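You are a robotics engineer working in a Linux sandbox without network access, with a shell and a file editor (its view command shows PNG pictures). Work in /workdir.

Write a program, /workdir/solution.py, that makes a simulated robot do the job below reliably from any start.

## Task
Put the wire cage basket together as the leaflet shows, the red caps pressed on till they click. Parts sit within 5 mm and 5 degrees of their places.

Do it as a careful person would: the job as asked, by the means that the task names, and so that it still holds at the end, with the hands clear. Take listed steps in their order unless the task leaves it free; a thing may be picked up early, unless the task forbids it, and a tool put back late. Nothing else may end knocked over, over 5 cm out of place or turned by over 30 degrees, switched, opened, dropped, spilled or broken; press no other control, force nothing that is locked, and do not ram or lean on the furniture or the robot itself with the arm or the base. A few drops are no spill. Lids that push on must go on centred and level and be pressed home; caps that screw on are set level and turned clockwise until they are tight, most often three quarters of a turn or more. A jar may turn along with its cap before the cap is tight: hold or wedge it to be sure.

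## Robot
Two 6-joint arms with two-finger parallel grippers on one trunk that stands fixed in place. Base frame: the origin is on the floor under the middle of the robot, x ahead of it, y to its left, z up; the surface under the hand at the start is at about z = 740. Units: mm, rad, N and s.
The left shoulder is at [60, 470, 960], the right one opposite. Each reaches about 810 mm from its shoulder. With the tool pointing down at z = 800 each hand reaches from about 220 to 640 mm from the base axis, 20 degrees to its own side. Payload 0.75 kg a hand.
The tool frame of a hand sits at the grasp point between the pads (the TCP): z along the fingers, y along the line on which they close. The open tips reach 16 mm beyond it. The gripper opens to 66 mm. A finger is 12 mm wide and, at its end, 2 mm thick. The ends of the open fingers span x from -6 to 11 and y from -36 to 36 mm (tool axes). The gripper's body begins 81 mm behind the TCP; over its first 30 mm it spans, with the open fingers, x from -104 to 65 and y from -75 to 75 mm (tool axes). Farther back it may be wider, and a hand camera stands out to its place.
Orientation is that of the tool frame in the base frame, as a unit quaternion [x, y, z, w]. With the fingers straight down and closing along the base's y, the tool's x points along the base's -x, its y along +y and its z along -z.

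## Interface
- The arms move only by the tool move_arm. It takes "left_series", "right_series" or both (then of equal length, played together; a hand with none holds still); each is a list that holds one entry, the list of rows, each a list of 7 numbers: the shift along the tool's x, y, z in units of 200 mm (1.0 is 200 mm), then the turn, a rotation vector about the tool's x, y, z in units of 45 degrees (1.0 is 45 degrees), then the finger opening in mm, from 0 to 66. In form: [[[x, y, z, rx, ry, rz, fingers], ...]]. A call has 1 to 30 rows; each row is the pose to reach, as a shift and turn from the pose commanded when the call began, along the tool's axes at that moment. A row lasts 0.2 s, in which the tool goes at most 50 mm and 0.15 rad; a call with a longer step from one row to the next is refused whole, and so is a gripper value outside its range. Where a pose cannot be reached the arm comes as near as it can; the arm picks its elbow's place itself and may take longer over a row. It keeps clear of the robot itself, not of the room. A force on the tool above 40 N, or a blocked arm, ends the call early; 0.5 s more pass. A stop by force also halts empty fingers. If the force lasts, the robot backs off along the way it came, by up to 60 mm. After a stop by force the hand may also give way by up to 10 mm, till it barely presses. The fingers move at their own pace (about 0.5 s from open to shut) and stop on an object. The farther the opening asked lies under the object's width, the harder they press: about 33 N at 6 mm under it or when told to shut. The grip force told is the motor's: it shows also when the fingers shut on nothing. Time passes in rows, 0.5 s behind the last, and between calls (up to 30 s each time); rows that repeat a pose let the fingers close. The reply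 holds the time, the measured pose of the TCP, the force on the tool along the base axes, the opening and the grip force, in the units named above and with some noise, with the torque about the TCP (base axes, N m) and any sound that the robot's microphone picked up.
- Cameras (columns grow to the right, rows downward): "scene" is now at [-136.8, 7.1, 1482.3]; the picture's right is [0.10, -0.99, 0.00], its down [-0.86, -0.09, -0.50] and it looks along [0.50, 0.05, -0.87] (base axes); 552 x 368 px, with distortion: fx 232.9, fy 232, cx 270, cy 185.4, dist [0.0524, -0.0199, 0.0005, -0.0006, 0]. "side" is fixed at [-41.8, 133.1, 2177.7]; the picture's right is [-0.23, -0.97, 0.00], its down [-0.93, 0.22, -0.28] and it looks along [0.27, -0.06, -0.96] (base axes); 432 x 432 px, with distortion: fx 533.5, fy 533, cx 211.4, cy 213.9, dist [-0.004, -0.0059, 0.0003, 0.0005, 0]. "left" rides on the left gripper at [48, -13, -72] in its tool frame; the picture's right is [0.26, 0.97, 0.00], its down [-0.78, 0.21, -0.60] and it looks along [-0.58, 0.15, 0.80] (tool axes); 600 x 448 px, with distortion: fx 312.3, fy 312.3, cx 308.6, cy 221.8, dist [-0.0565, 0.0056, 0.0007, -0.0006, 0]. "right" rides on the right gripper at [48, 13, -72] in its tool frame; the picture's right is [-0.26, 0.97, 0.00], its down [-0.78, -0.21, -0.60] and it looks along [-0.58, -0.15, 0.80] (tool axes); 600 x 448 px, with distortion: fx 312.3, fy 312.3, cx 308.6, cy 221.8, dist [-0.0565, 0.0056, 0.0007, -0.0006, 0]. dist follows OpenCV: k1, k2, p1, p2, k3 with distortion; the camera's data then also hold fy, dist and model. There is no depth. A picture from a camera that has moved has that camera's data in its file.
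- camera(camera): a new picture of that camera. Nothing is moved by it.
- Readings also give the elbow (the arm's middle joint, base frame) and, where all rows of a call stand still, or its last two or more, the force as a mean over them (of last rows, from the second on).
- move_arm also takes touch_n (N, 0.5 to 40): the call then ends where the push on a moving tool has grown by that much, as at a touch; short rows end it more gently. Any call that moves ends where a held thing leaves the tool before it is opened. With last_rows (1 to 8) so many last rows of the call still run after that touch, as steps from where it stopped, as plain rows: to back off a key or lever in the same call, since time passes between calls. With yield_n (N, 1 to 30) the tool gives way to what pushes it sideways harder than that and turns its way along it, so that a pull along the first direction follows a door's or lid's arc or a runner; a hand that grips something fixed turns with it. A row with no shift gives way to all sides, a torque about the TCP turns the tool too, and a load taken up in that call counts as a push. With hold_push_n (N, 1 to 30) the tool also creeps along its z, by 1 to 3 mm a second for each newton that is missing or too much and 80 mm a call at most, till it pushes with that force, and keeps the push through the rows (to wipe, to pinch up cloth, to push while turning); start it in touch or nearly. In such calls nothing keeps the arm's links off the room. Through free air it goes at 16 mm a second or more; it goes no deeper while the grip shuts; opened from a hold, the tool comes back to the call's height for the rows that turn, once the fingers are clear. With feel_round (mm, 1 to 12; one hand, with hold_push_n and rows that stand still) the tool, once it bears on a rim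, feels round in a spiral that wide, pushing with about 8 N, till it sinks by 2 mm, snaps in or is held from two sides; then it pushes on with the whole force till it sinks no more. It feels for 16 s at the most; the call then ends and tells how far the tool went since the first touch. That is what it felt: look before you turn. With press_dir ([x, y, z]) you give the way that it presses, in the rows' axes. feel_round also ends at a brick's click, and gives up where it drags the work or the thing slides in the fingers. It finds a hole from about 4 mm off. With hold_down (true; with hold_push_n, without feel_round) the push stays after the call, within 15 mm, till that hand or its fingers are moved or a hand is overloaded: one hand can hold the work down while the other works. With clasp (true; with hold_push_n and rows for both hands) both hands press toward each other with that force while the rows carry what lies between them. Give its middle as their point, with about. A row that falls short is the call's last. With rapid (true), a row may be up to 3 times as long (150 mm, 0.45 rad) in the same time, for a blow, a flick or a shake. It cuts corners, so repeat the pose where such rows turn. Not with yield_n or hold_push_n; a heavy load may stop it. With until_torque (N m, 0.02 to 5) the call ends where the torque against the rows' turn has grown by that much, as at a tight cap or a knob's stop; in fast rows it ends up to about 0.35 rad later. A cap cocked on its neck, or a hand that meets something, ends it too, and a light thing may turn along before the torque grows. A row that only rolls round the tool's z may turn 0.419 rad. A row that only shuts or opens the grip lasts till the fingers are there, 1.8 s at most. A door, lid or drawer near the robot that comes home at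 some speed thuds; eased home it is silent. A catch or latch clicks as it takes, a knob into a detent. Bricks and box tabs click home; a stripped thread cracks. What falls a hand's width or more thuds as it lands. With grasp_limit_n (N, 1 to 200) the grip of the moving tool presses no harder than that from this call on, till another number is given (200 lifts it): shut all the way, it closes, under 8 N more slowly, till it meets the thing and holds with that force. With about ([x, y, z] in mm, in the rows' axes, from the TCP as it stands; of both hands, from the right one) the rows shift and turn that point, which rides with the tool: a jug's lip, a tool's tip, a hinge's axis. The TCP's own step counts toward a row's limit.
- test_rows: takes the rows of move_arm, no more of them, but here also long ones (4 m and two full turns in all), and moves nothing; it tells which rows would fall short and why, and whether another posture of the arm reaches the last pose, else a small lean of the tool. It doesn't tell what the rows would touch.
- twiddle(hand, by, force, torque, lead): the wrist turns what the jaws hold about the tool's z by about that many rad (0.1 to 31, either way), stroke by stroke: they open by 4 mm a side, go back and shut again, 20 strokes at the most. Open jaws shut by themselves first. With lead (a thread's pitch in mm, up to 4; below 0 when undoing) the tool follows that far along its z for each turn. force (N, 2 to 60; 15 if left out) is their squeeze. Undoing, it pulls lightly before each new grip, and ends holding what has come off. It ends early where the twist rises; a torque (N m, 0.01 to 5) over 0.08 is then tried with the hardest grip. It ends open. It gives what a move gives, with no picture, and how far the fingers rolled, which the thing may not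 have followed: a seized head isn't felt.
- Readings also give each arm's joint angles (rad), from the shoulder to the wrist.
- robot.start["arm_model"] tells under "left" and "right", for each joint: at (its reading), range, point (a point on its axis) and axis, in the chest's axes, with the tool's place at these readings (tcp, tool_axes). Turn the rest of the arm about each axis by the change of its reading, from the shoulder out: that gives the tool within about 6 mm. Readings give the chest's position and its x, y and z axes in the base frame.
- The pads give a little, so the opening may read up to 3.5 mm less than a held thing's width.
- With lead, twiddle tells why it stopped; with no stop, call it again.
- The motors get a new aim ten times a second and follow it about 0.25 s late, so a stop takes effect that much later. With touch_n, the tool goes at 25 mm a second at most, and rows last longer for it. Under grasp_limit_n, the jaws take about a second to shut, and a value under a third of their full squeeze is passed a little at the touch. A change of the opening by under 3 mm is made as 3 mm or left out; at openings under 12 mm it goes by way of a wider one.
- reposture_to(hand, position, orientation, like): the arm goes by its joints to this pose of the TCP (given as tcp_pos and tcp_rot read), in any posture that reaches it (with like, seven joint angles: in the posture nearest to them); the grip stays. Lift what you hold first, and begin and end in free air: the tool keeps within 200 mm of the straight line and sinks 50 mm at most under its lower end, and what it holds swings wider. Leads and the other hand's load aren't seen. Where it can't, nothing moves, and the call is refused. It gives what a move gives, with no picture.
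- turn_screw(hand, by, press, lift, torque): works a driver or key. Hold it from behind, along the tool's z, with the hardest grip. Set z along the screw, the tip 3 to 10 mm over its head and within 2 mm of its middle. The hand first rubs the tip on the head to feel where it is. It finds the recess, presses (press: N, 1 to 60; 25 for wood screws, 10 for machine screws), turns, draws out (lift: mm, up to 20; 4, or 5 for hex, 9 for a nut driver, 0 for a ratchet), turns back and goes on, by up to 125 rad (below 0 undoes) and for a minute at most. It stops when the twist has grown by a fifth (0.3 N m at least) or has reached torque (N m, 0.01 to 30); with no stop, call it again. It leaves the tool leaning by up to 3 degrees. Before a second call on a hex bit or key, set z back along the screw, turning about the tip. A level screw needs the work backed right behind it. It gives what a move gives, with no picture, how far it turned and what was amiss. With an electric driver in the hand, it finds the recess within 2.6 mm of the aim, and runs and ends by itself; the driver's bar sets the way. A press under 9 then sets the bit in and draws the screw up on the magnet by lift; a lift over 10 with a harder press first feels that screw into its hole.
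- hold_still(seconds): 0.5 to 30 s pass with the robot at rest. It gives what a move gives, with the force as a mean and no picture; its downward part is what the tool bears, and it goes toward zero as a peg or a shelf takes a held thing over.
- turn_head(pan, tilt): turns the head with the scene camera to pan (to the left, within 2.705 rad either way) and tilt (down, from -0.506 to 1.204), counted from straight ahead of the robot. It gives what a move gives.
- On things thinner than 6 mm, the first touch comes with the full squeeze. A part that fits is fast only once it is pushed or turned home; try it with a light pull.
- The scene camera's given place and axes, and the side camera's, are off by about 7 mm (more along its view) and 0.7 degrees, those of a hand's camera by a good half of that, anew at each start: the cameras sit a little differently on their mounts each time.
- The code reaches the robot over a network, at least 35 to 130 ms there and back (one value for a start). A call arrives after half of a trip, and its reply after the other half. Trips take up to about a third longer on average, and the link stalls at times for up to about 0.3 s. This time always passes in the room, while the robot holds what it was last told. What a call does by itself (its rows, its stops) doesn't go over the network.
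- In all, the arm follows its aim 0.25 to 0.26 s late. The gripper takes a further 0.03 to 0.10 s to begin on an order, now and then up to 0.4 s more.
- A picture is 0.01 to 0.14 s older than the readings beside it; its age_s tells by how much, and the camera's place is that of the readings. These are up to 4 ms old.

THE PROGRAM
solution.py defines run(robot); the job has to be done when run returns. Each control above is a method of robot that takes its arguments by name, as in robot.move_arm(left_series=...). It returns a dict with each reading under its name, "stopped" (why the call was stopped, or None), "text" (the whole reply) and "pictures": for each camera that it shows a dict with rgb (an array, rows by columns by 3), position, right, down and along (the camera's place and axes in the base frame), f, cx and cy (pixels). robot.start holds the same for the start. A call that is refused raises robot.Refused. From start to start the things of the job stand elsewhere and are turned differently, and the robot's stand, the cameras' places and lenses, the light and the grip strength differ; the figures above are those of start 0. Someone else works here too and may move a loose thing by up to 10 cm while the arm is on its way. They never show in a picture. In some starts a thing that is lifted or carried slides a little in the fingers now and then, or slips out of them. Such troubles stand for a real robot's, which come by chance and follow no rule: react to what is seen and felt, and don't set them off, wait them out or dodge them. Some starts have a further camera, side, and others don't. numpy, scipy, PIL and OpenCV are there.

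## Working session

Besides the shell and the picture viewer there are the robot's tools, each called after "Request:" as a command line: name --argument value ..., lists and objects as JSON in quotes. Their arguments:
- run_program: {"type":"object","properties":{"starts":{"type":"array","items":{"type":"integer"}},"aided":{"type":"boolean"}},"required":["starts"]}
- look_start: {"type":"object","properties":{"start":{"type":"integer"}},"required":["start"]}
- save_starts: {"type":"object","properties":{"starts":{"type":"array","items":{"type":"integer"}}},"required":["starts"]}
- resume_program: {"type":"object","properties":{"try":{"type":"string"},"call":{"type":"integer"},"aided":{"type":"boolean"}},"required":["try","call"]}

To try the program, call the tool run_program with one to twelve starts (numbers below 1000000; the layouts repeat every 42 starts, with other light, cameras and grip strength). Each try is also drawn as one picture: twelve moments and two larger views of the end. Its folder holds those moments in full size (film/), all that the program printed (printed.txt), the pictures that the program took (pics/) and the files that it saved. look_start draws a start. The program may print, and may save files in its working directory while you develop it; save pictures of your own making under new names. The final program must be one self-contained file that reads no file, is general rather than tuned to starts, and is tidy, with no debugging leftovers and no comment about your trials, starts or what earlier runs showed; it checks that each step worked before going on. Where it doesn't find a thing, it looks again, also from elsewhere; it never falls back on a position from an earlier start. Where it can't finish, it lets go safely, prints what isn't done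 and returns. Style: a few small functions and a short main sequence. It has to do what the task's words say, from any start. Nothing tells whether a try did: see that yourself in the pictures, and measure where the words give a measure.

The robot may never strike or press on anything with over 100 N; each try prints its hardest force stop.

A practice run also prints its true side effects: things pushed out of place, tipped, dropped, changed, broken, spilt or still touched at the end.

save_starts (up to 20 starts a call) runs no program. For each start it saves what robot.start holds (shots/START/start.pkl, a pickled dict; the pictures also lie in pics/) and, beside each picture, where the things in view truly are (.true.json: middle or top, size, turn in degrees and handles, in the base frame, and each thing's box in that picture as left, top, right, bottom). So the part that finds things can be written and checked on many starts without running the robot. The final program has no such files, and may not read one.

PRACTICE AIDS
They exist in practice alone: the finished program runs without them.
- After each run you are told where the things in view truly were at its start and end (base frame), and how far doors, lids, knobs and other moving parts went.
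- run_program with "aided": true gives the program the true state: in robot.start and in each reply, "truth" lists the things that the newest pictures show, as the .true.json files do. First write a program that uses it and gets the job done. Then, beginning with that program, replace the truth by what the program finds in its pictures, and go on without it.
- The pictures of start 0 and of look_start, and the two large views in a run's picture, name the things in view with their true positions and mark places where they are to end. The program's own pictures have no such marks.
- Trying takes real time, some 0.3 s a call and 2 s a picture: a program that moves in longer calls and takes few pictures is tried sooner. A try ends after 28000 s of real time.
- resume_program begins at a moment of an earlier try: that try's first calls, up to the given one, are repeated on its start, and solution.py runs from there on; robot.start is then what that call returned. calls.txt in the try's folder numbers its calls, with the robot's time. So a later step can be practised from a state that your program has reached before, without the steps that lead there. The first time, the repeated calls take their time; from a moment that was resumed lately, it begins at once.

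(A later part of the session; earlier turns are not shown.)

```bash
cd /workdir/dev; cat src/00_head.py src/10_kin.py src/20_shape.py src/25_things.py
```

```text
"""Puts the wire cage basket together: posts, divider, short panels, long panels, caps."""
import functools
import itertools

import cv2
import numpy as np
from scipy.ndimage import maximum_filter1d
from scipy.spatial import ConvexHull
from scipy.spatial.transform import Rotation

TABLE = 740.0
DEG = np.pi / 180


# ---------------------------------------------------------------- poses (4 x 4 matrices, mm and rad)

def shift(x=0.0, y=0.0, z=0.0):
    pose = np.eye(4)
    pose[:3, 3] = x, y, z
    return pose


def turn(axis, angle):
    i, j = {'x': (1, 2), 'y': (2, 0), 'z': (0, 1)}[axis]
    pose = np.eye(4)
    pose[i, i] = pose[j, j] = np.cos(angle)
    pose[j, i], pose[i, j] = np.sin(angle), -np.sin(angle)
    return pose


def make_pose(axes, place):
    pose = shift(*place)
    pose[:3, :3] = axes
    return pose


def inverse(pose):
    return make_pose(pose[:3, :3].T, -pose[:3, 3] @ pose[:3, :3])


def from_step(step):
    return make_pose(cv2.Rodrigues(np.array(step[3:], float))[0], step[:3])


def to_step(pose):
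    return np.r_[pose[:3, 3], Rotation.from_matrix(pose[:3, :3]).as_rotvec()]


def apply(pose, points):
    return np.asarray(points) @ pose[:3, :3].T + pose[:3, 3]


def unit(vectors):
    return vectors / (np.linalg.norm(vectors, axis=-1, keepdims=True) + 1e-12)


def twists(pose):
    """The base-frame motions (v, w) that go with shifts along and turns about a pose's own axes."""
    axes = pose[:3, :3]
    return np.block([[axes, np.cross(pose[:3, 3], axes.T).T], [np.zeros((3, 3)), axes]])


# ---------------------------------------------------------------- arm kinematics

UPPER_ARM, FOREARM, HAND = np.hypot(300, 60), 300.0, 199.8
CRANK = np.arctan2(60, 300)
JOINT_AXES = 'zyyzyz'


def joint_frames(shoulder, q):
    """The frames of the six joints, and last the tool's."""
    frames, pose = [], shift(*shoulder)
    for axis, angle, length in zip(JOINT_AXES, q + [0, CRANK, -CRANK, 0, 0, 0], (0, UPPER_ARM, FOREARM, 0, 0, HAND)):
        frames.append(pose @ turn(axis, angle))
        pose = frames[-1] @ shift(z=length)
    return frames + [pose]


def joints_for(shoulder, tool):
    """The joint angles that reach a tool pose, elbow up; out of reach, those of the stretched arm."""
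    wrist = tool[:3, 3] - HAND * tool[:3, 2] - shoulder
    bend = np.arccos(np.clip((wrist @ wrist - UPPER_ARM ** 2 - FOREARM ** 2) / (2 * UPPER_ARM * FOREARM), -1, 1))
    heading = np.arctan2(wrist[1], wrist[0])
    lean = (np.arctan2(np.hypot(*wrist[:2]), wrist[2])
            - np.arctan2(FOREARM * np.sin(bend), UPPER_ARM + FOREARM * np.cos(bend)))
    rest = (turn('z', heading) @ turn('y', lean + bend)).T @ tool
    return np.array([heading, lean - CRANK, bend + CRANK, np.arctan2(rest[1, 2], rest[0, 2]),
                     np.arccos(np.clip(rest[2, 2], -1, 1)), np.arctan2(rest[2, 1], -rest[2, 0])])



def joint_twists(frames, point):
    """How a point that rides with the tool shifts, and how the tool turns, per radian of each joint."""
    axes = np.array([frame[:3, 'xyz'.index(axis)] for frame, axis in zip(frames, JOINT_AXES)])
    return np.c_[np.cross(axes, point - np.array(frames)[:6, :3, 3]), axes].T


def miss(pose, goal, point):
    """The shift of a point that rides with a pose, and the turn, that bring the pose to a goal."""
    motion = goal @ inverse(pose)
    return np.r_[apply(motion, point) - point, to_step(motion)[3:]]

# ---------------------------------------------------------------- shapes

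ANY, BLACK, DARKER, LIGHTER, RED, WIRE = range(6)   # how the inside of an outline differs from its background


def rectangle(x0, x1, y0, y1, z):
    return np.array([[x0, y0, z], [x1, y0, z], [x1, y1, z], [x0, y1, z]], float)


def circle(radius, z, corners=24):
    angles = np.arange(corners) * 2 * np.pi / corners
    return np.c_[radius * np.cos(angles), radius * np.sin(angles), np.full(corners, z)]


class Shape:
    """Edges to look for and convex solids that hide what lies behind them, in a thing's own frame.

    An edge is a row: its two ends, a vector across each face that meets there, its tone and its radius.
    """

    def __init__(self):
        self.edges, self.solids = np.zeros((0, 14)), []

    def _add(self, a, b, across, other_across, tone, radius=0.0):
        self.edges = np.r_[self.edges, np.c_[a, b, across, other_across, np.tile([tone, radius], (len(a), 1))]]

    def solid(self, *rings, tone=ANY):
        corners = np.concatenate(rings)
        middle = corners.mean(0)
        planes = np.unique(ConvexHull(corners).equations.round(5), axis=0)
        self.solids.append((planes, middle, np.linalg.norm(corners - middle, axis=1).max()))
        if tone is None:
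            return self
        mids = [(ring + np.roll(ring, -1, 0)) / 2 for ring in rings]
        mids = [2 * mids[0].mean(0) - mids[0], *mids, 2 * mids[-1].mean(0) - mids[-1]]
        for k, ring in enumerate(rings):
            self._add(ring, np.roll(ring, -1, 0), mids[k] - mids[k + 1], mids[k + 2] - mids[k + 1], tone)
        for low, high in zip(rings, rings[1:]):
            mid = (low + high) / 2
            self._add(low, high, np.roll(mid, 1, 0) - mid, np.roll(mid, -1, 0) - mid, tone)
        return self

    def box(self, x0, x1, y0, y1, z0, z1, tone=ANY):
        return self.solid(rectangle(x0, x1, y0, y1, z0), rectangle(x0, x1, y0, y1, z1), tone=tone)

    def patch(self, ring, tone):
        across = 2 * ring.mean(0) - ring - np.roll(ring, -1, 0)
        self._add(ring, np.roll(ring, -1, 0), across, across, tone)

    def wire(self, a, b, radius, to_next):
        self._add([a], [b], [to_next], [to_next], WIRE, radius)


def box_points(box, spacing):
    """Points all over the surface of a box (x0, x1, y0, y1, z0, z1)."""
    box = np.reshape(box, (3, 2))
    grid = np.array(list(itertools.product(*(np.linspace(a, b, int((b - a) / spacing) + 2) for a, b in box))))
    return grid[np.any(grid[:, :, None] == box, axis=(1, 2))]


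class Boxes:
    """Boxes to keep clear of, given as pairs of a pose and the boxes in its frame."""

    def __init__(self, placed):
        pairs = [(inverse(pose), box) for pose, boxes in placed for box in np.reshape(boxes, (-1, 3, 2))]
        self.axes = np.float32([pose[:3, :3] for pose, box in pairs])
        self.middle = np.float32([box.mean(1) - pose[:3, 3] for pose, box in pairs])[..., None]
        self.half = np.float32([np.diff(box) / 2 for pose, box in pairs])

    def clearance(self, points):
        return (abs(self.axes @ np.float32(points).T - self.middle) - self.half).max(1).min()


# ---------------------------------------------------------------- the hand

PAD = shift(2.5, 0, 7)   # the middle of the pads in the tool frame
HAND_BULK = [(-26, 20, -77, 77, -104, -79), (-114, 22, -25, 25, -142, -94), (20, 68, -24, 24, -100, -76),
             (-38, 38, -38, 38, -230, -140)]
HAND_POINTS = np.concatenate([box_points(box, 24) for box in HAND_BULK])
FINGER_RINGS = [rectangle(-3, 8, 0, 2, 16.5), rectangle(-17, 19, 1.5, 17, -20), rectangle(-31, 28, 4, 28, -50),
                rectangle(-27, 25, 4, 28, -80)]
FINGER_POINTS = np.concatenate([np.linspace(a, b, 4) for a, b in zip(FINGER_RINGS, FINGER_RINGS[1:])]).reshape(-1, 3)


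def on_fingers(points, width):
    return [(np.array(points) + [0, width / 2, 0]) * [1, side, 1] for side in (-1, 1)]


def hand_points(width):
    return np.concatenate([HAND_POINTS, *on_fingers(FINGER_POINTS, width)])


def hand_bulk(width):
    slices = [finger[k:k + 8] for finger in on_fingers(FINGER_POINTS, width) for k in (0, 4, 8, 16, 20)]
    slices += on_fingers(FINGER_POINTS[24:], width)
    return HAND_BULK + [np.c_[piece.min(0), piece.max(0)].ravel() for piece in slices]


@functools.cache
def finger_shape(width, outline=False):
    """The fingers at an opening: with the edges that the hand's camera sees, or as a screen only."""
    shape, tip = Shape(), [[-2.5, 0, 16.5], [7.55, 0, 16.55], [7.55, 1.55, 16.55], [-2.5, 1.55, 16.5]]
    root = ([[-26.1, 6.55, -49.5], [18.6, 1.55, -19.5], [14.55, 17.85, -19.5], [-20.2, 19.95, -49.5]] if outline
            else [[-31, 6.5, -62], [19, 1.5, -20], [21, 32, -50], [-31, 30, -62]])
    knuckle = [[(x, y, z) for x, z in ((11, -31), (22, -36), (26, -43), (28, -52), (25, -80), (11, -80))] for y in (4, 29)]
    for rings in on_fingers([tip, root], width):
        shape.solid(*rings, tone=BLACK if outline else None)
        shape.edges = np.r_[shape.edges[:-8], shape.edges[-4:]]
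    for rings in on_fingers(knuckle, width):
        shape.solid(*rings, tone=None)
    return shape


def grasp_at(point, yaw, tilt, roll=0):
    """The tool's pose with the pads at a point: pointing down, but for a tilt about the line on which they close
    and a roll of that line."""
    return shift(*point) @ turn('z', yaw * DEG) @ turn('x', roll * DEG) @ turn('y', np.pi - tilt * DEG) @ inverse(PAD)


# ---------------------------------------------------------------- the things

DECK_TOP, CLIP_TOP, TENON, POST_TOP, STUD_TOP, CAP_TOP = 32.0, 68.0, 22.0, 147.0, 155.0, 18.0
SOCKET_X, SOCKET_Y = 128.0, 88.0
CORNERS = list(itertools.product((-1, 1), repeat=2))


class Kind:
    """A sort of thing: its shapes from near and far, its bulk as boxes, and its grasps, each with a cost.

    Its twins are the turns that leave it the same.
    """

    def __init__(self, name, near, bulk, far=None, width=0, twins=2, grasps=()):
        self.name, self.near, self.far, self.width = name, near, far or near, width
        self.bulk = np.reshape(bulk, (-1, 3, 2)).astype(float)
        self.middle = self.bulk[0].mean(1)
        self.twins = [turn('z', 2 * np.pi * k / twins) for k in range(twins)]
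        self.points = box_points(self.bulk[0], 16)
        own = Boxes([(np.eye(4), bulk)])
        self.grasps = [(grasp, cost) for grasp, cost in grasps if own.clearance(apply(grasp, HAND_POINTS)) > 5]

    def shape_from(self, mm_per_pixel):
        return self.near if mm_per_pixel < 1.7 else self.far


def deck_kind():
    shape = Shape().box(-150, 150, -110, 110, 0, DECK_TOP, BLACK)
    for sx, sy in CORNERS:
        shape.patch(rectangle(-8.2, 8.2, -8.2, 8.2, DECK_TOP) + [sx * SOCKET_X, sy * SOCKET_Y, 0], DARKER)
        cheek = ((3.5, DECK_TOP), (3.5, 59), (7.3, CLIP_TOP))
        shape.solid(*(rectangle(x, 8.3, 59, 81, z) * [sx, sy, 1] for x, z in cheek), tone=DARKER)
    for x in (-95, -70, -45, 45, 70, 95):
        shape.patch(rectangle(x - 5.7, x + 5.7, -59.9, 59.9, DECK_TOP + 0.8), LIGHTER)
    return Kind('deck', shape, [(-150, 150, -110, 110, 0, DECK_TOP), (-9, 9, 59, 81, 0, CLIP_TOP), (-9, 9, -81, -59, 0, CLIP_TOP)])


def post_kind():
    near = Shape().box(-6, 6, -6, 6, TENON, POST_TOP).box(-6.5, 6.5, -6.5, 6.5, 0, TENON + 1)
    near.solid(circle(3.8, POST_TOP, 8), circle(3.8, STUD_TOP, 8), tone=None)
    for sx, sy in CORNERS:
        near.solid(*(rectangle(w, 14, w, 14, z) * [sx, sy, 1] for w, z in ((3.65, TENON), (3.65, 140), (6.1, POST_TOP))))
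    far = Shape().box(-14, 14, -14, 14, TENON, POST_TOP).box(-6.5, 6.5, -6.5, 6.5, 0, TENON + 1)
    grasps = [(grasp_at((0, 0, z), 0, tilt), ((tilt - 20) / 45) ** 2) for z in (125, 80) for tilt in range(-80, 81, 10)]
    return Kind('post', near, (-14, 14, -14, 14, 0, STUD_TOP), far, 28, 4, grasps)


def panel_kind(name, length, height, cells):
    shape, end, top = Shape().box(-26, 26, -3, 3, height - 31, height), length / 2 - 2.5, height - 2.5
    for k, x in enumerate(np.linspace(-end, end, cells + 1)):
        shape.wire((x, 0, 9), (x, 0, height - 9), 1.5 if k % cells else 2.5, (30, 0, 0))
    for k, z in enumerate(np.linspace(2.5, top, 4)):
        shape.wire((6 - end, 0, z), (end - 6, 0, z), 1.5 if k % 3 else 2.5, (0, 0, 40 if k < 3 else 200))
    grasps = [(grasp_at((0, 0, height - 14), 0, tilt), (tilt / 45) ** 2) for tilt in range(-40, 41, 8)]
    grasps += [(grasp_at((-17, 0, height - 11), 0, tilt), 0.5 + (tilt / 45) ** 2) for tilt in range(24, 73, 8)]
    spots = [x for x in np.linspace(-end, end, 2 * cells + 1)[1::2] if 40 < abs(x) < 70]
    grasps += [(grasp_at((x - 8 * np.sin(tilt * DEG), 0, top), 0, tilt, roll), 2 + (tilt / 40) ** 2 + (roll / 50) ** 2)
               for x in spots for tilt in range(-36, 37, 12) for roll in range(-72, 73, 12)]
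    return Kind(name, shape, (-length / 2, length / 2, -3, 3, 0, height), None, 6, 2, grasps)


def cap_kind():
    shape = Shape().solid(circle(17.4, 0), circle(17.4, 16.3), tone=RED)
    grasps = [(grasp_at((0, 0, 13), 0, tilt), (tilt / 40) ** 2) for tilt in range(-40, 61, 10)]
    return Kind('cap', shape, (-17, 17, -17, 17, 0, CAP_TOP), None, 35, 24, grasps)


def leaflet_kind():
    shape, sheet = Shape(), shift(0, 0, 5.5) @ turn('x', 60 * DEG)
    shape.patch(apply(sheet, rectangle(-210, 210, 0, 300, 0)), ANY)
    shape.solid(*(apply(sheet, rectangle(-210, 210, 0, 300, z)) for z in (-3, -1)), tone=None)
    shape.patch(apply(sheet, rectangle(106, 197, 31, 97, 0)), BLACK)
    shape.patch(apply(sheet, [(-197, 187, 0), (-166, 215, 0), (-105, 191, 0), (-138, 164, 0)]), BLACK)
    return Kind('leaflet', shape, [(-215, 215, z * 0.57 - 5, 195, 0, z + 55) for z in range(0, 260, 54)], twins=1)


DECK, POST, CAP, LEAFLET = deck_kind(), post_kind(), cap_kind(), leaflet_kind()
DIVIDER = panel_kind('divider', 156, 96, 5)
SHORT, LONG = panel_kind('short panel', 162, 123, 5), panel_kind('long panel', 242, 123, 8)
STAND = Kind('post stand', Shape().box(-62, 62, -66, 66, 0, 30, DARKER), (-62, 62, -66, 66, 0, 30))
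RACK_SLOTS = list(zip((DIVIDER, SHORT, SHORT, LONG, LONG), range(-130, 131, 65)))
RACK_CLIPS = [(x - 12, x + 12, y - 9, y + 9, 0, 50) for kind, y in RACK_SLOTS for x in kind.bulk[0, 0] * 0.94]
RACK = Kind('panel rack', Shape().box(-127, 127, -145, 145, 0, 12, DARKER), [(-127, 127, -145, 145, 0, 12)] + RACK_CLIPS, twins=1)
for clip in RACK_CLIPS:
    RACK.near.box(*clip, tone=None)
```

```bash
cd /workdir/dev; cat src/30_view.py src/40_filter.py src/50_arm.py
```

```text
# ---------------------------------------------------------------- pictures

class View:
    """One picture with its lens."""

    def __init__(self, picture):
        self.image = cv2.GaussianBlur(picture['rgb'].astype(np.float32), (0, 0), 0.7)
        self.size = np.array(self.image.shape[1::-1])
        self.focal = np.array([picture['f'], picture.get('fy', picture['f'])])
        self.centre = np.array([picture['cx'], picture['cy']])
        self.dist = picture.get('dist', np.zeros(5))
        axes = np.array([picture['right'], picture['down'], picture['along']]).T
        self.told = make_pose(Rotation.from_matrix(axes).as_matrix(), picture['position'])
        self.grain = max(0.4, np.median(np.abs(np.diff(self.image.mean(2), axis=1))))

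    def project(self, points):
        """Pixels of points given in the camera's frame."""
        x, y = np.moveaxis(points[..., :2] / np.maximum(points[..., 2:], 1), -1, 0)
        k1, k2, p1, p2, k3 = self.dist
        r2 = np.minimum(x * x + y * y, 3)
        scale = 1 + r2 * (k1 + r2 * (k2 + r2 * k3)) + 2 * p1 * y + 2 * p2 * x
        return np.stack([x * scale + p2 * r2, y * scale + p1 * r2], -1) * self.focal + self.centre

    def shows(self, pixels, margin=4):
        return np.all((pixels > margin) & (pixels < self.size - 1 - margin), axis=-1)

    def colours(self, pixels):
        return cv2.remap(self.image, pixels.astype(np.float32), None, cv2.INTER_LINEAR, borderMode=cv2.BORDER_REPLICATE)


def edge_samples(view, shape, pose):
    """Points along the edges that a shape may show, given its pose in the camera's frame."""
    a, b = apply(pose, shape.edges[:, :3]), apply(pose, shape.edges[:, 3:6])
    for near, far in ((a, b), (b, a)):
        cut = (near[:, 2] < 15) & (far[:, 2] > 15)
        near[cut] += (far - near)[cut] * (15 - near[cut, 2:]) / (far - near)[cut, 2:]
    length = np.linalg.norm(view.project(a) - view.project(b), axis=1) * (a[:, 2] > 14)
    count = np.ceil(np.minimum(length, 2000) / 7).astype(int)
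    edge = np.repeat(np.arange(len(a)), count)
    share = (np.arange(len(edge)) - np.repeat(np.cumsum(count) - count, count) + 0.5) / count[edge]
    share = share * a[edge, 2] / (share * a[edge, 2] + (1 - share) * b[edge, 2])
    point = a[edge] + share[:, None] * (b - a)[edge]
    pixel = view.project(point)
    normal = unit(view.project(point + 0.1 * unit(b - a)[edge]) - pixel)[:, ::-1] * [-1, 1]
    first, second = (np.sum((view.project(point + shape.edges[edge, k:k + 3] @ pose[:3, :3].T / 100) - pixel)
                            * normal, axis=1) * 100 for k in (6, 9))
    normal *= np.where(first + second > 0, -1, 1)[:, None]
    tone, radius = shape.edges[edge, 12:].T
    outline = (first * second >= 0) | (np.minimum(abs(first), abs(second)) < 0.3)
    sharp = np.sum(unit(shape.edges[:, 6:9]) * unit(shape.edges[:, 9:12]), axis=1)[edge] > -0.9
    half_width = radius * view.focal[0] / point[:, 2]
    clear = np.where(outline, np.maximum(abs(first), abs(second)) > 2.5 * sharp,
                     sharp & (np.minimum(abs(first), abs(second)) > 3))
    keep = np.where(tone == WIRE, (half_width > 0.6) & (abs(first) > 2 * half_width + 5), clear) & view.shows(pixel)
    return select(dict(edge=edge, share=share, point=point, pixel=pixel, normal=normal, half_width=half_width,
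                       tone=np.where(outline, tone, ANY), weight=np.minimum(1, length[edge] / 7)), keep)


def select(samples, keep):
    return {key: values[keep] for key, values in samples.items()}


def hidden(points, shape, pose, grow=-0.15):
    """Which points (camera frame) lie behind a shape's solids."""
    result = np.zeros(len(points), bool)
    eye, rays = inverse(pose)[:3, 3], points @ pose[:3, :3]
    directions = unit(rays)
    for planes, middle, radius in shape.solids:
        offset = middle - eye
        near = np.flatnonzero(offset @ offset - np.maximum(directions @ offset, 0) ** 2 < (radius + 2 * abs(grow)) ** 2)
        if len(near):
            rate = rays[near] @ planes[:, :3].T + 1e-9
            meet = -(planes[:, :3] @ eye + planes[:, 3] - grow) / rate
            enter, leave = np.where(rate < 0, meet, 0).max(1), np.where(rate > 0, meet, 1).min(1)
            result[near[np.maximum(enter, 0) < np.minimum(leave, 1)]] = True
    return result


def edge_response(view, samples, reach):
    """How much the picture looks like each sample's edge, pixel by pixel along the sample's normal."""
    half = np.clip(samples['half_width'], 1.2, 14)
    pad = int(half.max()) + 2
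    steps = np.arange(-reach - pad, reach + pad + 1)
    line = samples['pixel'][:, None] + steps[:, None] * samples['normal'][:, None]
    along = samples['normal'][:, None, ::-1] * [-1, 1]
    slope = np.gradient(sum(view.colours(line + k * along) for k in (-2.4, -0.8, 0.8, 2.4)) / 4, axis=1)
    grey, tone = slope.mean(2), samples['tone'][:, None]
    columns = np.arange(len(steps), dtype=np.float32)
    rows = np.repeat(np.arange(len(grey), dtype=np.float32)[:, None], len(steps), 1)
    rise, fall = (cv2.remap(np.maximum(side * grey, 0), (columns + side * half[:, None]).astype(np.float32), rows,
                            cv2.INTER_CUBIC).clip(0) for side in (1, -1))
    response = np.select([tone == BLACK, tone == DARKER, tone == LIGHTER, tone == RED, tone == WIRE],
                         [grey / 2, grey * 1.5, -grey * 1.5, slope @ np.float32([-0.6, 0.3, 0.3]), np.sqrt(rise * fall) / 1.5],
                         np.hypot(grey, 0.3 * (slope[..., 0] - slope[..., 2])))
    return response[:, pad:-pad] / view.grain


def nearest_edges(response):
    """For each pixel along each normal: the offset of the nearest clear edge, and how sure that edge is."""
    left, right = np.roll(response, 1, 1), np.roll(response, -1, 1)
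    peak = (response > left) & (response >= right) & (response > np.maximum(2, 0.35 * maximum_filter1d(response, 9)))
    peak[:, [0, -1]] = False
    columns, last = np.arange(response.shape[1]), response.shape[1] - 1
    before = np.maximum.accumulate(np.where(peak, columns, -999), axis=1)
    after = np.minimum.accumulate(np.where(peak, columns, 999)[:, ::-1], axis=1)[:, ::-1]
    nearest = np.where(columns - before <= after - columns, before, after).clip(0, last)
    offset = columns - last / 2 + 0.5 * (right - left) / np.where(peak, 2 * response - left - right, 1e9)
    sure = peak * response ** 2 / (response ** 2 + 12)
    return np.take_along_axis(offset, nearest, 1), np.take_along_axis(sure, nearest, 1)


# ---------------------------------------------------------------- what is known, and how well

class Belief:
    """A Kalman filter over small corrections to every pose in the room, the arms' and cameras' included."""

    def __init__(self):
        self.mean, self.cov, self.surprise = np.zeros(0), np.zeros((0, 0)), 0.0
        self.random = np.random.default_rng(0)

    def add(self, spread):
        slots = np.arange(len(spread)) + len(self.mean)
        self.mean, self.cov = np.pad(self.mean, (0, len(spread))), np.pad(self.cov, (0, len(spread)))
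        self.fade(slots, 0, spread)
        return slots

    def fade(self, slots, keep, spread):
        """Keeps only a share of what is known about some corrections, and adds new doubt."""
        self.mean[slots] *= keep
        self.cov[:, slots] *= keep
        self.cov[slots] *= np.reshape(keep, (-1, 1))
        self.cov[slots, slots] += np.square(spread)

    def tie(self, slots, rate):
        """Starts some corrections anew from nought, as following the others at a rate."""
        self.mean[slots] = 0
        self.cov[slots] = rate @ self.cov
        self.cov[:, slots] = self.cov @ rate.T

    def root(self):
        values, vectors = np.linalg.eigh(self.cov)
        return vectors * np.sqrt(values.clip(0))

    def visible(self, view, camera, things, screens):
        """The edge samples that a camera should see, with the pixels that each moves per unit of each correction."""
        eye, eye_motion = camera.locate()
        batches, placed = [], []
        for number, thing in enumerate(things):
            pose, motion = thing.locate()
            pose = inverse(eye) @ pose
            shape = thing.kind.shape_from(np.linalg.norm(pose[:3, 3]) / view.focal[0])
            batch = edge_samples(view, shape, pose)
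            point, normal = batch['point'], batch['normal']
            pull = np.c_[normal, -np.sum(normal * point[:, :2], 1) / point[:, 2]] * view.focal[0] / point[:, 2:]
            batch['rate'] = np.c_[pull, np.cross(point, pull)] @ (twists(inverse(eye)) @ (motion - eye_motion))
            batch['thing'] = np.full(len(point), number)
            batches.append(batch)
            placed.append((shape, pose, -0.15))
        samples = {key: np.concatenate([batch[key] for batch in batches]) for key in batches[0]}
        placed += [(shape, inverse(eye) @ pose, grow) for shape, pose, grow in screens]
        samples = select(samples, ~np.any([hidden(samples['point'], *entry) for entry in placed], axis=0))
        group = samples['thing'] * 1000 + samples['edge']
        crowd, noise2 = np.bincount(group)[group], 0.4 ** 2 + (70 / samples['point'][:, 2]) ** 2
        return dict(samples, noise2=noise2, trust=samples['weight'] / noise2 / (1 + crowd / 3),
                    vote=samples['weight'] / np.sqrt(1 + crowd / 8))

    def observe(self, view, camera, things, screens):
        """Fits the things' edges to a picture. Gives, for each thing, its samples in view and the share that fit."""
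        root, prior = self.root(), self.mean.copy()
        place = np.zeros(len(prior))
        for scatter in (1.3, 0.25, 0):
            samples = self.visible(view, camera, things, screens)
            if len(samples['edge']) < 8:
                self.mean = prior
                return {thing: (0, 0.0) for thing in things}
            rate = samples['rate'] @ root
            doubt = np.linalg.norm(rate, axis=1).max() * scatter
            edges = nearest_edges(edge_response(view, samples, int(min(5 + 2.5 * doubt, 90))))
            place, fit = self._match(samples, rate, edges, place, scatter, int(np.clip(50 * (doubt - 1), 1, 1500)))
            self.mean = prior + root @ place
        self.cov, self.surprise = narrowed(root, rate, fit * samples['trust']), place @ place
        self.last = samples, edges, fit, place @ place  # DEV
        seen = np.bincount(samples['thing'], samples['weight'], len(things))
        found = np.bincount(samples['thing'], samples['weight'] * fit, len(things))
        return {thing: (seen[k], found[k] / max(seen[k], 1)) for k, thing in enumerate(things)}

    def _match(self, samples, rate, edges, start, scatter, count):
        """Draws many guesses to the picture's nearest edges and keeps the one that fits best."""
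        values, basis = np.linalg.eigh(rate.T @ (rate * samples['trust'][:, None]))
        basis = basis[:, values >= min(0.02, values[-1])][:, -20 * (count > 1):]
        gain, origin, size = rate @ basis, start @ basis, basis.shape[1]
        products = (gain[:, None] * gain[:, :, None]).reshape(len(gain), -1)
        guesses = origin + scatter * self.random.normal(size=(count, size))
        guesses[0] = origin
        offset, sure = edges
        reach = offset.shape[1] // 2
        for width in (6, 5, 4, 3, 2, 1.5, 1, 0.8, 0.8)[0 if count > 1 else 5:]:
            moved = (guesses - origin) @ gain.T
            at = np.arange(len(gain)), np.rint(moved + reach).astype(int).clip(0, 2 * reach)
            fit = sure[at] * np.exp(-0.5 * (offset[at] - moved) ** 2 / (width ** 2 + samples['noise2']))
            best = np.argsort(0.5 * np.sum(guesses ** 2, 1) - fit @ samples['vote'])[:count if width > 4 else len(fit) // 3 + 2]
            fit, aims, weight = fit[best], offset[at][best] + gain @ origin, fit[best] * samples['trust']
            guesses = np.linalg.solve(np.eye(size) + (weight @ products).reshape(-1, size, size),
                                      (weight * aims @ gain)[..., None])[..., 0]
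        return start + basis @ (guesses[0] - origin), fit[0]


def narrowed(root, rate, weight):
    """The covariance that is left after some measurements."""
    return root @ np.linalg.solve(np.eye(len(root)) + rate.T @ (rate * weight[:, None]), root.T)


def doubt_of(mm, degrees):
    return np.r_[np.broadcast_to(mm, 3), np.broadcast_to(degrees, 3) * DEG]


class Frame:
    """A pose on a parent frame (or in the room), with a correction that the belief keeps."""

    def __init__(self, belief, parent, local, doubt, kind=None):
        self.belief, self.parent, self.local, self.kind = belief, parent, local, kind
        self.slots = belief.add(doubt)

    @property
    def pose(self):
        return (self.parent.pose if self.parent else np.eye(4)) @ self.on_parent

    @property
    def on_parent(self):
        return self.local @ from_step(self.belief.mean[self.slots])

    def locate(self):
        """The pose, and its motion per unit of each of the belief's corrections."""
        pose, motion = self.parent.locate() if self.parent else (np.eye(4), np.zeros((6, len(self.belief.mean))))
        pose = pose @ self.on_parent
        motion[:, self.slots] += twists(pose)
        return pose, motion

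    def put(self, parent, local, doubt, motion=None):
        """Sets the pose anew. Besides its own doubt it may have that of a motion."""
        self.parent, self.local = parent, local
        self.belief.mean[self.slots] = 0
        self.belief.tie(self.slots, twists(inverse(self.pose)) @ (0 * self.belief.cov[:6] if motion is None else motion))
        self.loosen(doubt)

    def hang_on(self, parent, doubt):
        self.put(parent, inverse(parent.pose) @ self.pose, doubt, self.locate()[1] - parent.locate()[1])

    def move(self, motion, doubt):
        """Moves on from the present pose, which stays as doubtful as it was."""
        own = self.locate()[1] - (self.parent.locate()[1] if self.parent else 0)
        self.put(self.parent, self.on_parent @ motion, doubt, own)

    def rides_on(self, frame):
        return self is frame or isinstance(self.parent, Frame) and self.parent.rides_on(frame)

    def loosen(self, doubt):
        self.belief.fade(self.slots, 1, doubt)



# ---------------------------------------------------------------- the arms

OPEN = 66.0
PLAY = 0.08 * DEG
PARKED = np.array([0, -0.4, 1.6, 0, 0.5, 0])
JOINT_LIMITS = np.array([(-1.7, 1.7), (-1.2, 1.2), (0.3, 2.6), (-2.8, 2.8), (0.2, 2.15), (-3.08, 3.08)]).T
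SAG = np.array([0, 0.019, 0.005, 0, 0.004, 0])                      # a joint rests so far beyond its command
FRICTION = np.array([0.0015, 0.011, 0.008, 0.002, 0.003, 0.002])    # and so far short of it in the way it last went
STIFFNESS = np.array([190, 255, 190, 64, 51, 13]) * 1e3             # N mm a radian
LINK_BULK = [(1, (-85, 35, -45, 45, 0, UPPER_ARM + 25)), (2, (-28, 28, -40, 40, -20, FOREARM))]
LINK_POINTS = [(link, box_points(box, 45)) for link, box in LINK_BULK]
ARM_SCREENS = [(link, Shape().box(*box, tone=None)) for link, box in LINK_BULK + [(6, box) for box in HAND_BULK]]


class Trouble(Exception):
    """A step did not go as planned."""


class Arm:
    """One arm: where it truly is, given its readings, and how to bring it somewhere."""

    def __init__(self, room, side):
        start = room.robot.start
        self.room, self.side, self.belief = room, side, room.belief
        self.shoulder = np.add(start['arm_model'][side]['point'][1], np.round(start['chest position']))
        self.base = Frame(self.belief, None, shift(*self.shoulder), doubt_of(4, 0.22))
        self.offsets = self.belief.add(np.array([0.7, 0.7, 0.7, 1.6, 1.6, 3]) * DEG)
        self.play = self.belief.add(np.full(6, PLAY))
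        self.q, self.sag, self.opening, self.load = PARKED, SAG, OPEN, None
        self.take(start)
        self.aim, self.in_step = self.q - SAG, False
        self.lens = View(start['pictures'][side])
        self.camera = Frame(self.belief, self, inverse(self.told(self.q)) @ self.lens.told, doubt_of((3.5, 3.5, 6), 0.4))
        self.pads = Frame(self.belief, self, PAD, doubt_of(0, 0))

    def told(self, q):
        return joint_frames(self.shoulder, q)[-1]

    def take(self, reply):
        mirror = np.array([-1, 1, 1, -1, 1, -1]) if self.side == 'left' else 1
        q = (np.delete(reply[self.side + '_joint angles'], 2) + 0.0008) * mirror
        self.read(q, make_pose(Rotation.from_quat(reply[self.side + '_tcp_rot']).as_matrix(), reply[self.side + '_tcp_pos']))
        self.width = reply[self.side + '_grip_width']

    def read(self, q, tool, spread=0.0006):
        """Refines coarse joint angles by the reading of the tool's pose."""
        frames, scale = joint_frames(self.shoulder, q), spread / doubt_of(0.15, 0.05)
        rate = joint_twists(frames, tool[:3, 3]) * scale[:, None]
        q = q + np.linalg.solve(np.eye(6) + rate.T @ rate, rate.T @ (miss(frames[-1], tool, tool[:3, 3]) * scale))
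        keep = np.exp(-abs(q - self.q) / 0.15)
        self.belief.fade(self.play, keep, PLAY * np.sqrt(1 - keep ** 2))
        self.q = q

    @property
    def errors(self):
        return self.belief.mean[self.offsets] + self.belief.mean[self.play]

    def frames(self, q):
        """The true frames of the joints and the tool at given readings."""
        return self.base.pose @ np.array(joint_frames((0, 0, 0), q + self.errors))

    def joints_to(self, pose):
        """The readings at which the tool truly has a pose."""
        return joints_for(0, inverse(self.base.pose) @ pose) - self.errors

    @property
    def pose(self):
        return self.frames(self.q)[-1]

    @property
    def grasp(self):
        """The tool's pose in the frame of its load."""
        return inverse(self.load.pose) @ self.pose

    def locate(self):
        frames, motion = self.frames(self.q), self.base.locate()[1]
        motion[:, self.offsets] = motion[:, self.play] = joint_twists(frames, 0)
        return frames[-1], motion

    def points(self, q, riding):
        """Points on the arm's links, and some that ride with the tool, at given readings."""
        frames = self.frames(q)
        return np.concatenate([apply(frames[link], points) for link, points in LINK_POINTS + [(6, riding)]])

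    def bulk(self):
        frames = self.frames(self.q)
        return [(frames[link], boxes) for link, boxes in LINK_BULK + [(6, hand_bulk(self.width))]]

    def screens(self, own_camera):
        frames = self.frames(self.q)
        body = [] if own_camera else [(shape, frames[link], 3) for link, shape in ARM_SCREENS]
        return body + [(finger_shape(round(self.width)), frames[6], 1 if own_camera else 2.5)]

    def reposture(self, q):
        """Goes to joint angles outright; after that the commanded pose, which rows count from, is known."""
        tool = self.told(q)
        self.room.take(self.room.robot.reposture_to(
            hand=self.side, position=tool[:3, 3].tolist(), like=np.insert(q, 2, 0).tolist(),
            orientation=Rotation.from_matrix(tool[:3, :3]).as_quat().tolist()))
        self.aim, self.in_step = q, True

    def send(self, aims, opening=None):
        """Commands a series of joint angles, one a row."""
        self.opening = float(self.opening if opening is None else opening)
        for first in range(0, len(aims), 30):
            start, chunk = inverse(self.told(self.aim)), aims[first:first + 30]
            rows = [(to_step(start @ self.told(q)) / doubt_of(200, 45)).tolist() + [self.opening] for q in chunk]
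            reply = self.room.take(self.room.robot.move_arm(**{self.side + '_series': [rows]}))
            self.aim = chunk[-1]
            if reply['stopped'] or 'out of reach' in reply['text']:
                self.aim, self.in_step = self.q - SAG, False
                raise Trouble(f"the {self.side} arm was stopped: {reply['stopped'] or 'out of reach'}")
        return reply

    def rows_along(self, corners, pace):
        """Joint angles, row by row, from the present command through some corners; slow at both ends."""
        if np.any(corners < JOINT_LIMITS[0] - 0.05) or np.any(corners > JOINT_LIMITS[1] + 0.02):
            raise Trouble(f'out of the {self.side} arm\'s reach')
        fine = np.concatenate([np.linspace(a, b, 12) for a, b in zip([self.aim, *corners], corners)])
        tools = [self.told(q) for q in fine]
        steps = [np.linalg.norm(to_step(inverse(a) @ b).reshape(2, 3), axis=1) / (42, 0.125) for a, b in zip(tools, tools[1:])]
        time = np.r_[0, np.cumsum(np.maximum(np.max(steps, axis=1), abs(np.diff(fine, axis=0)).max(1) / 0.25))] / pace
        speed = np.r_[0.5, np.ones(max(0, int(np.ceil(time[-1] - 1.4)))), 0.6, 0.3] if time[-1] > 0.5 else np.ones(1)
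        return list(np.array([np.interp(np.cumsum(speed) / speed.sum() * time[-1], time, angle) for angle in fine.T]).T)

    def follow(self, corners, opening=None, pace=1.0, rest=1):
        """Goes through some joint angles, allowing for sag and friction."""
        self.sag = SAG
        rows = self.rows_along(corners + FRICTION * np.tanh(np.diff([self.q, *corners], axis=0) / 0.008) - SAG, pace)
        return self.send(rows + rows[-1:] * rest, opening)

    def glide(self, pose, opening=None, pace=0.4):
        """Goes straight to a true pose."""
        here = self.pose
        step = to_step(inverse(here) @ pose)
        shares = np.linspace(0, 1, int(np.linalg.norm(step[:3]) / 20) + 2)[1:]
        return self.follow([self.joints_to(here @ from_step(share * step)) for share in shares], opening, pace)

    def nudge(self, pose, point):
        """One short step to a true pose, most exact at a point. The stickiest joints stay still where they can."""
        frames, slack = self.frames(self.q), doubt_of((0.2, 0.2, 1.2), (0.7, 0.7, 0.2))
        rate, wanted = joint_twists(frames, point) / slack[:, None], miss(frames[-1], pose, point) / slack
        step = self.joints_to(pose) - self.q
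        for moving in ([1, 1, 0, 1, 1, 1], [1, 0, 0, 1, 1, 1]):
            fewer = np.linalg.lstsq(rate * moving, wanted, rcond=1e-4)[0] * moving
            if np.linalg.norm(rate @ fewer - wanted) < 1:
                step = fewer
        goal = self.q + step
        rows = self.rows_along([goal - self.sag + FRICTION * np.tanh(step / 0.001)], 0.3)
        self.send(rows + rows[-1:])
        self.sag = np.clip(self.sag + 0.5 * (self.q - goal) * (step != 0), SAG - 0.02, SAG + 0.02)

    def press(self, q, force, point, sway=0.0):
        """Bears down at a point, from given joint angles; with sway, the point is led round a spiral that wide."""
        rate = joint_twists(self.frames(q), point)
        give = -rate[2] * force / STIFFNESS
        aim = q - self.sag + give + FRICTION * np.tanh(give / 0.002)
        rows = self.rows_along([aim], 0.2)
        if sway:
            angles = np.linspace(0, 6 * np.pi, 22)[1:]
            spiral = sway * np.sqrt(angles / angles[-1]) * [np.cos(angles), np.sin(angles)]
            rows += list(aim + (np.linalg.pinv(rate[:2] * [1, 0, 0, 1, 1, 0]) @ spiral).T)
        return self.send(rows + [aim] * 2)

    def grip(self, opening):
        return self.send([self.aim] * 2, opening)
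```

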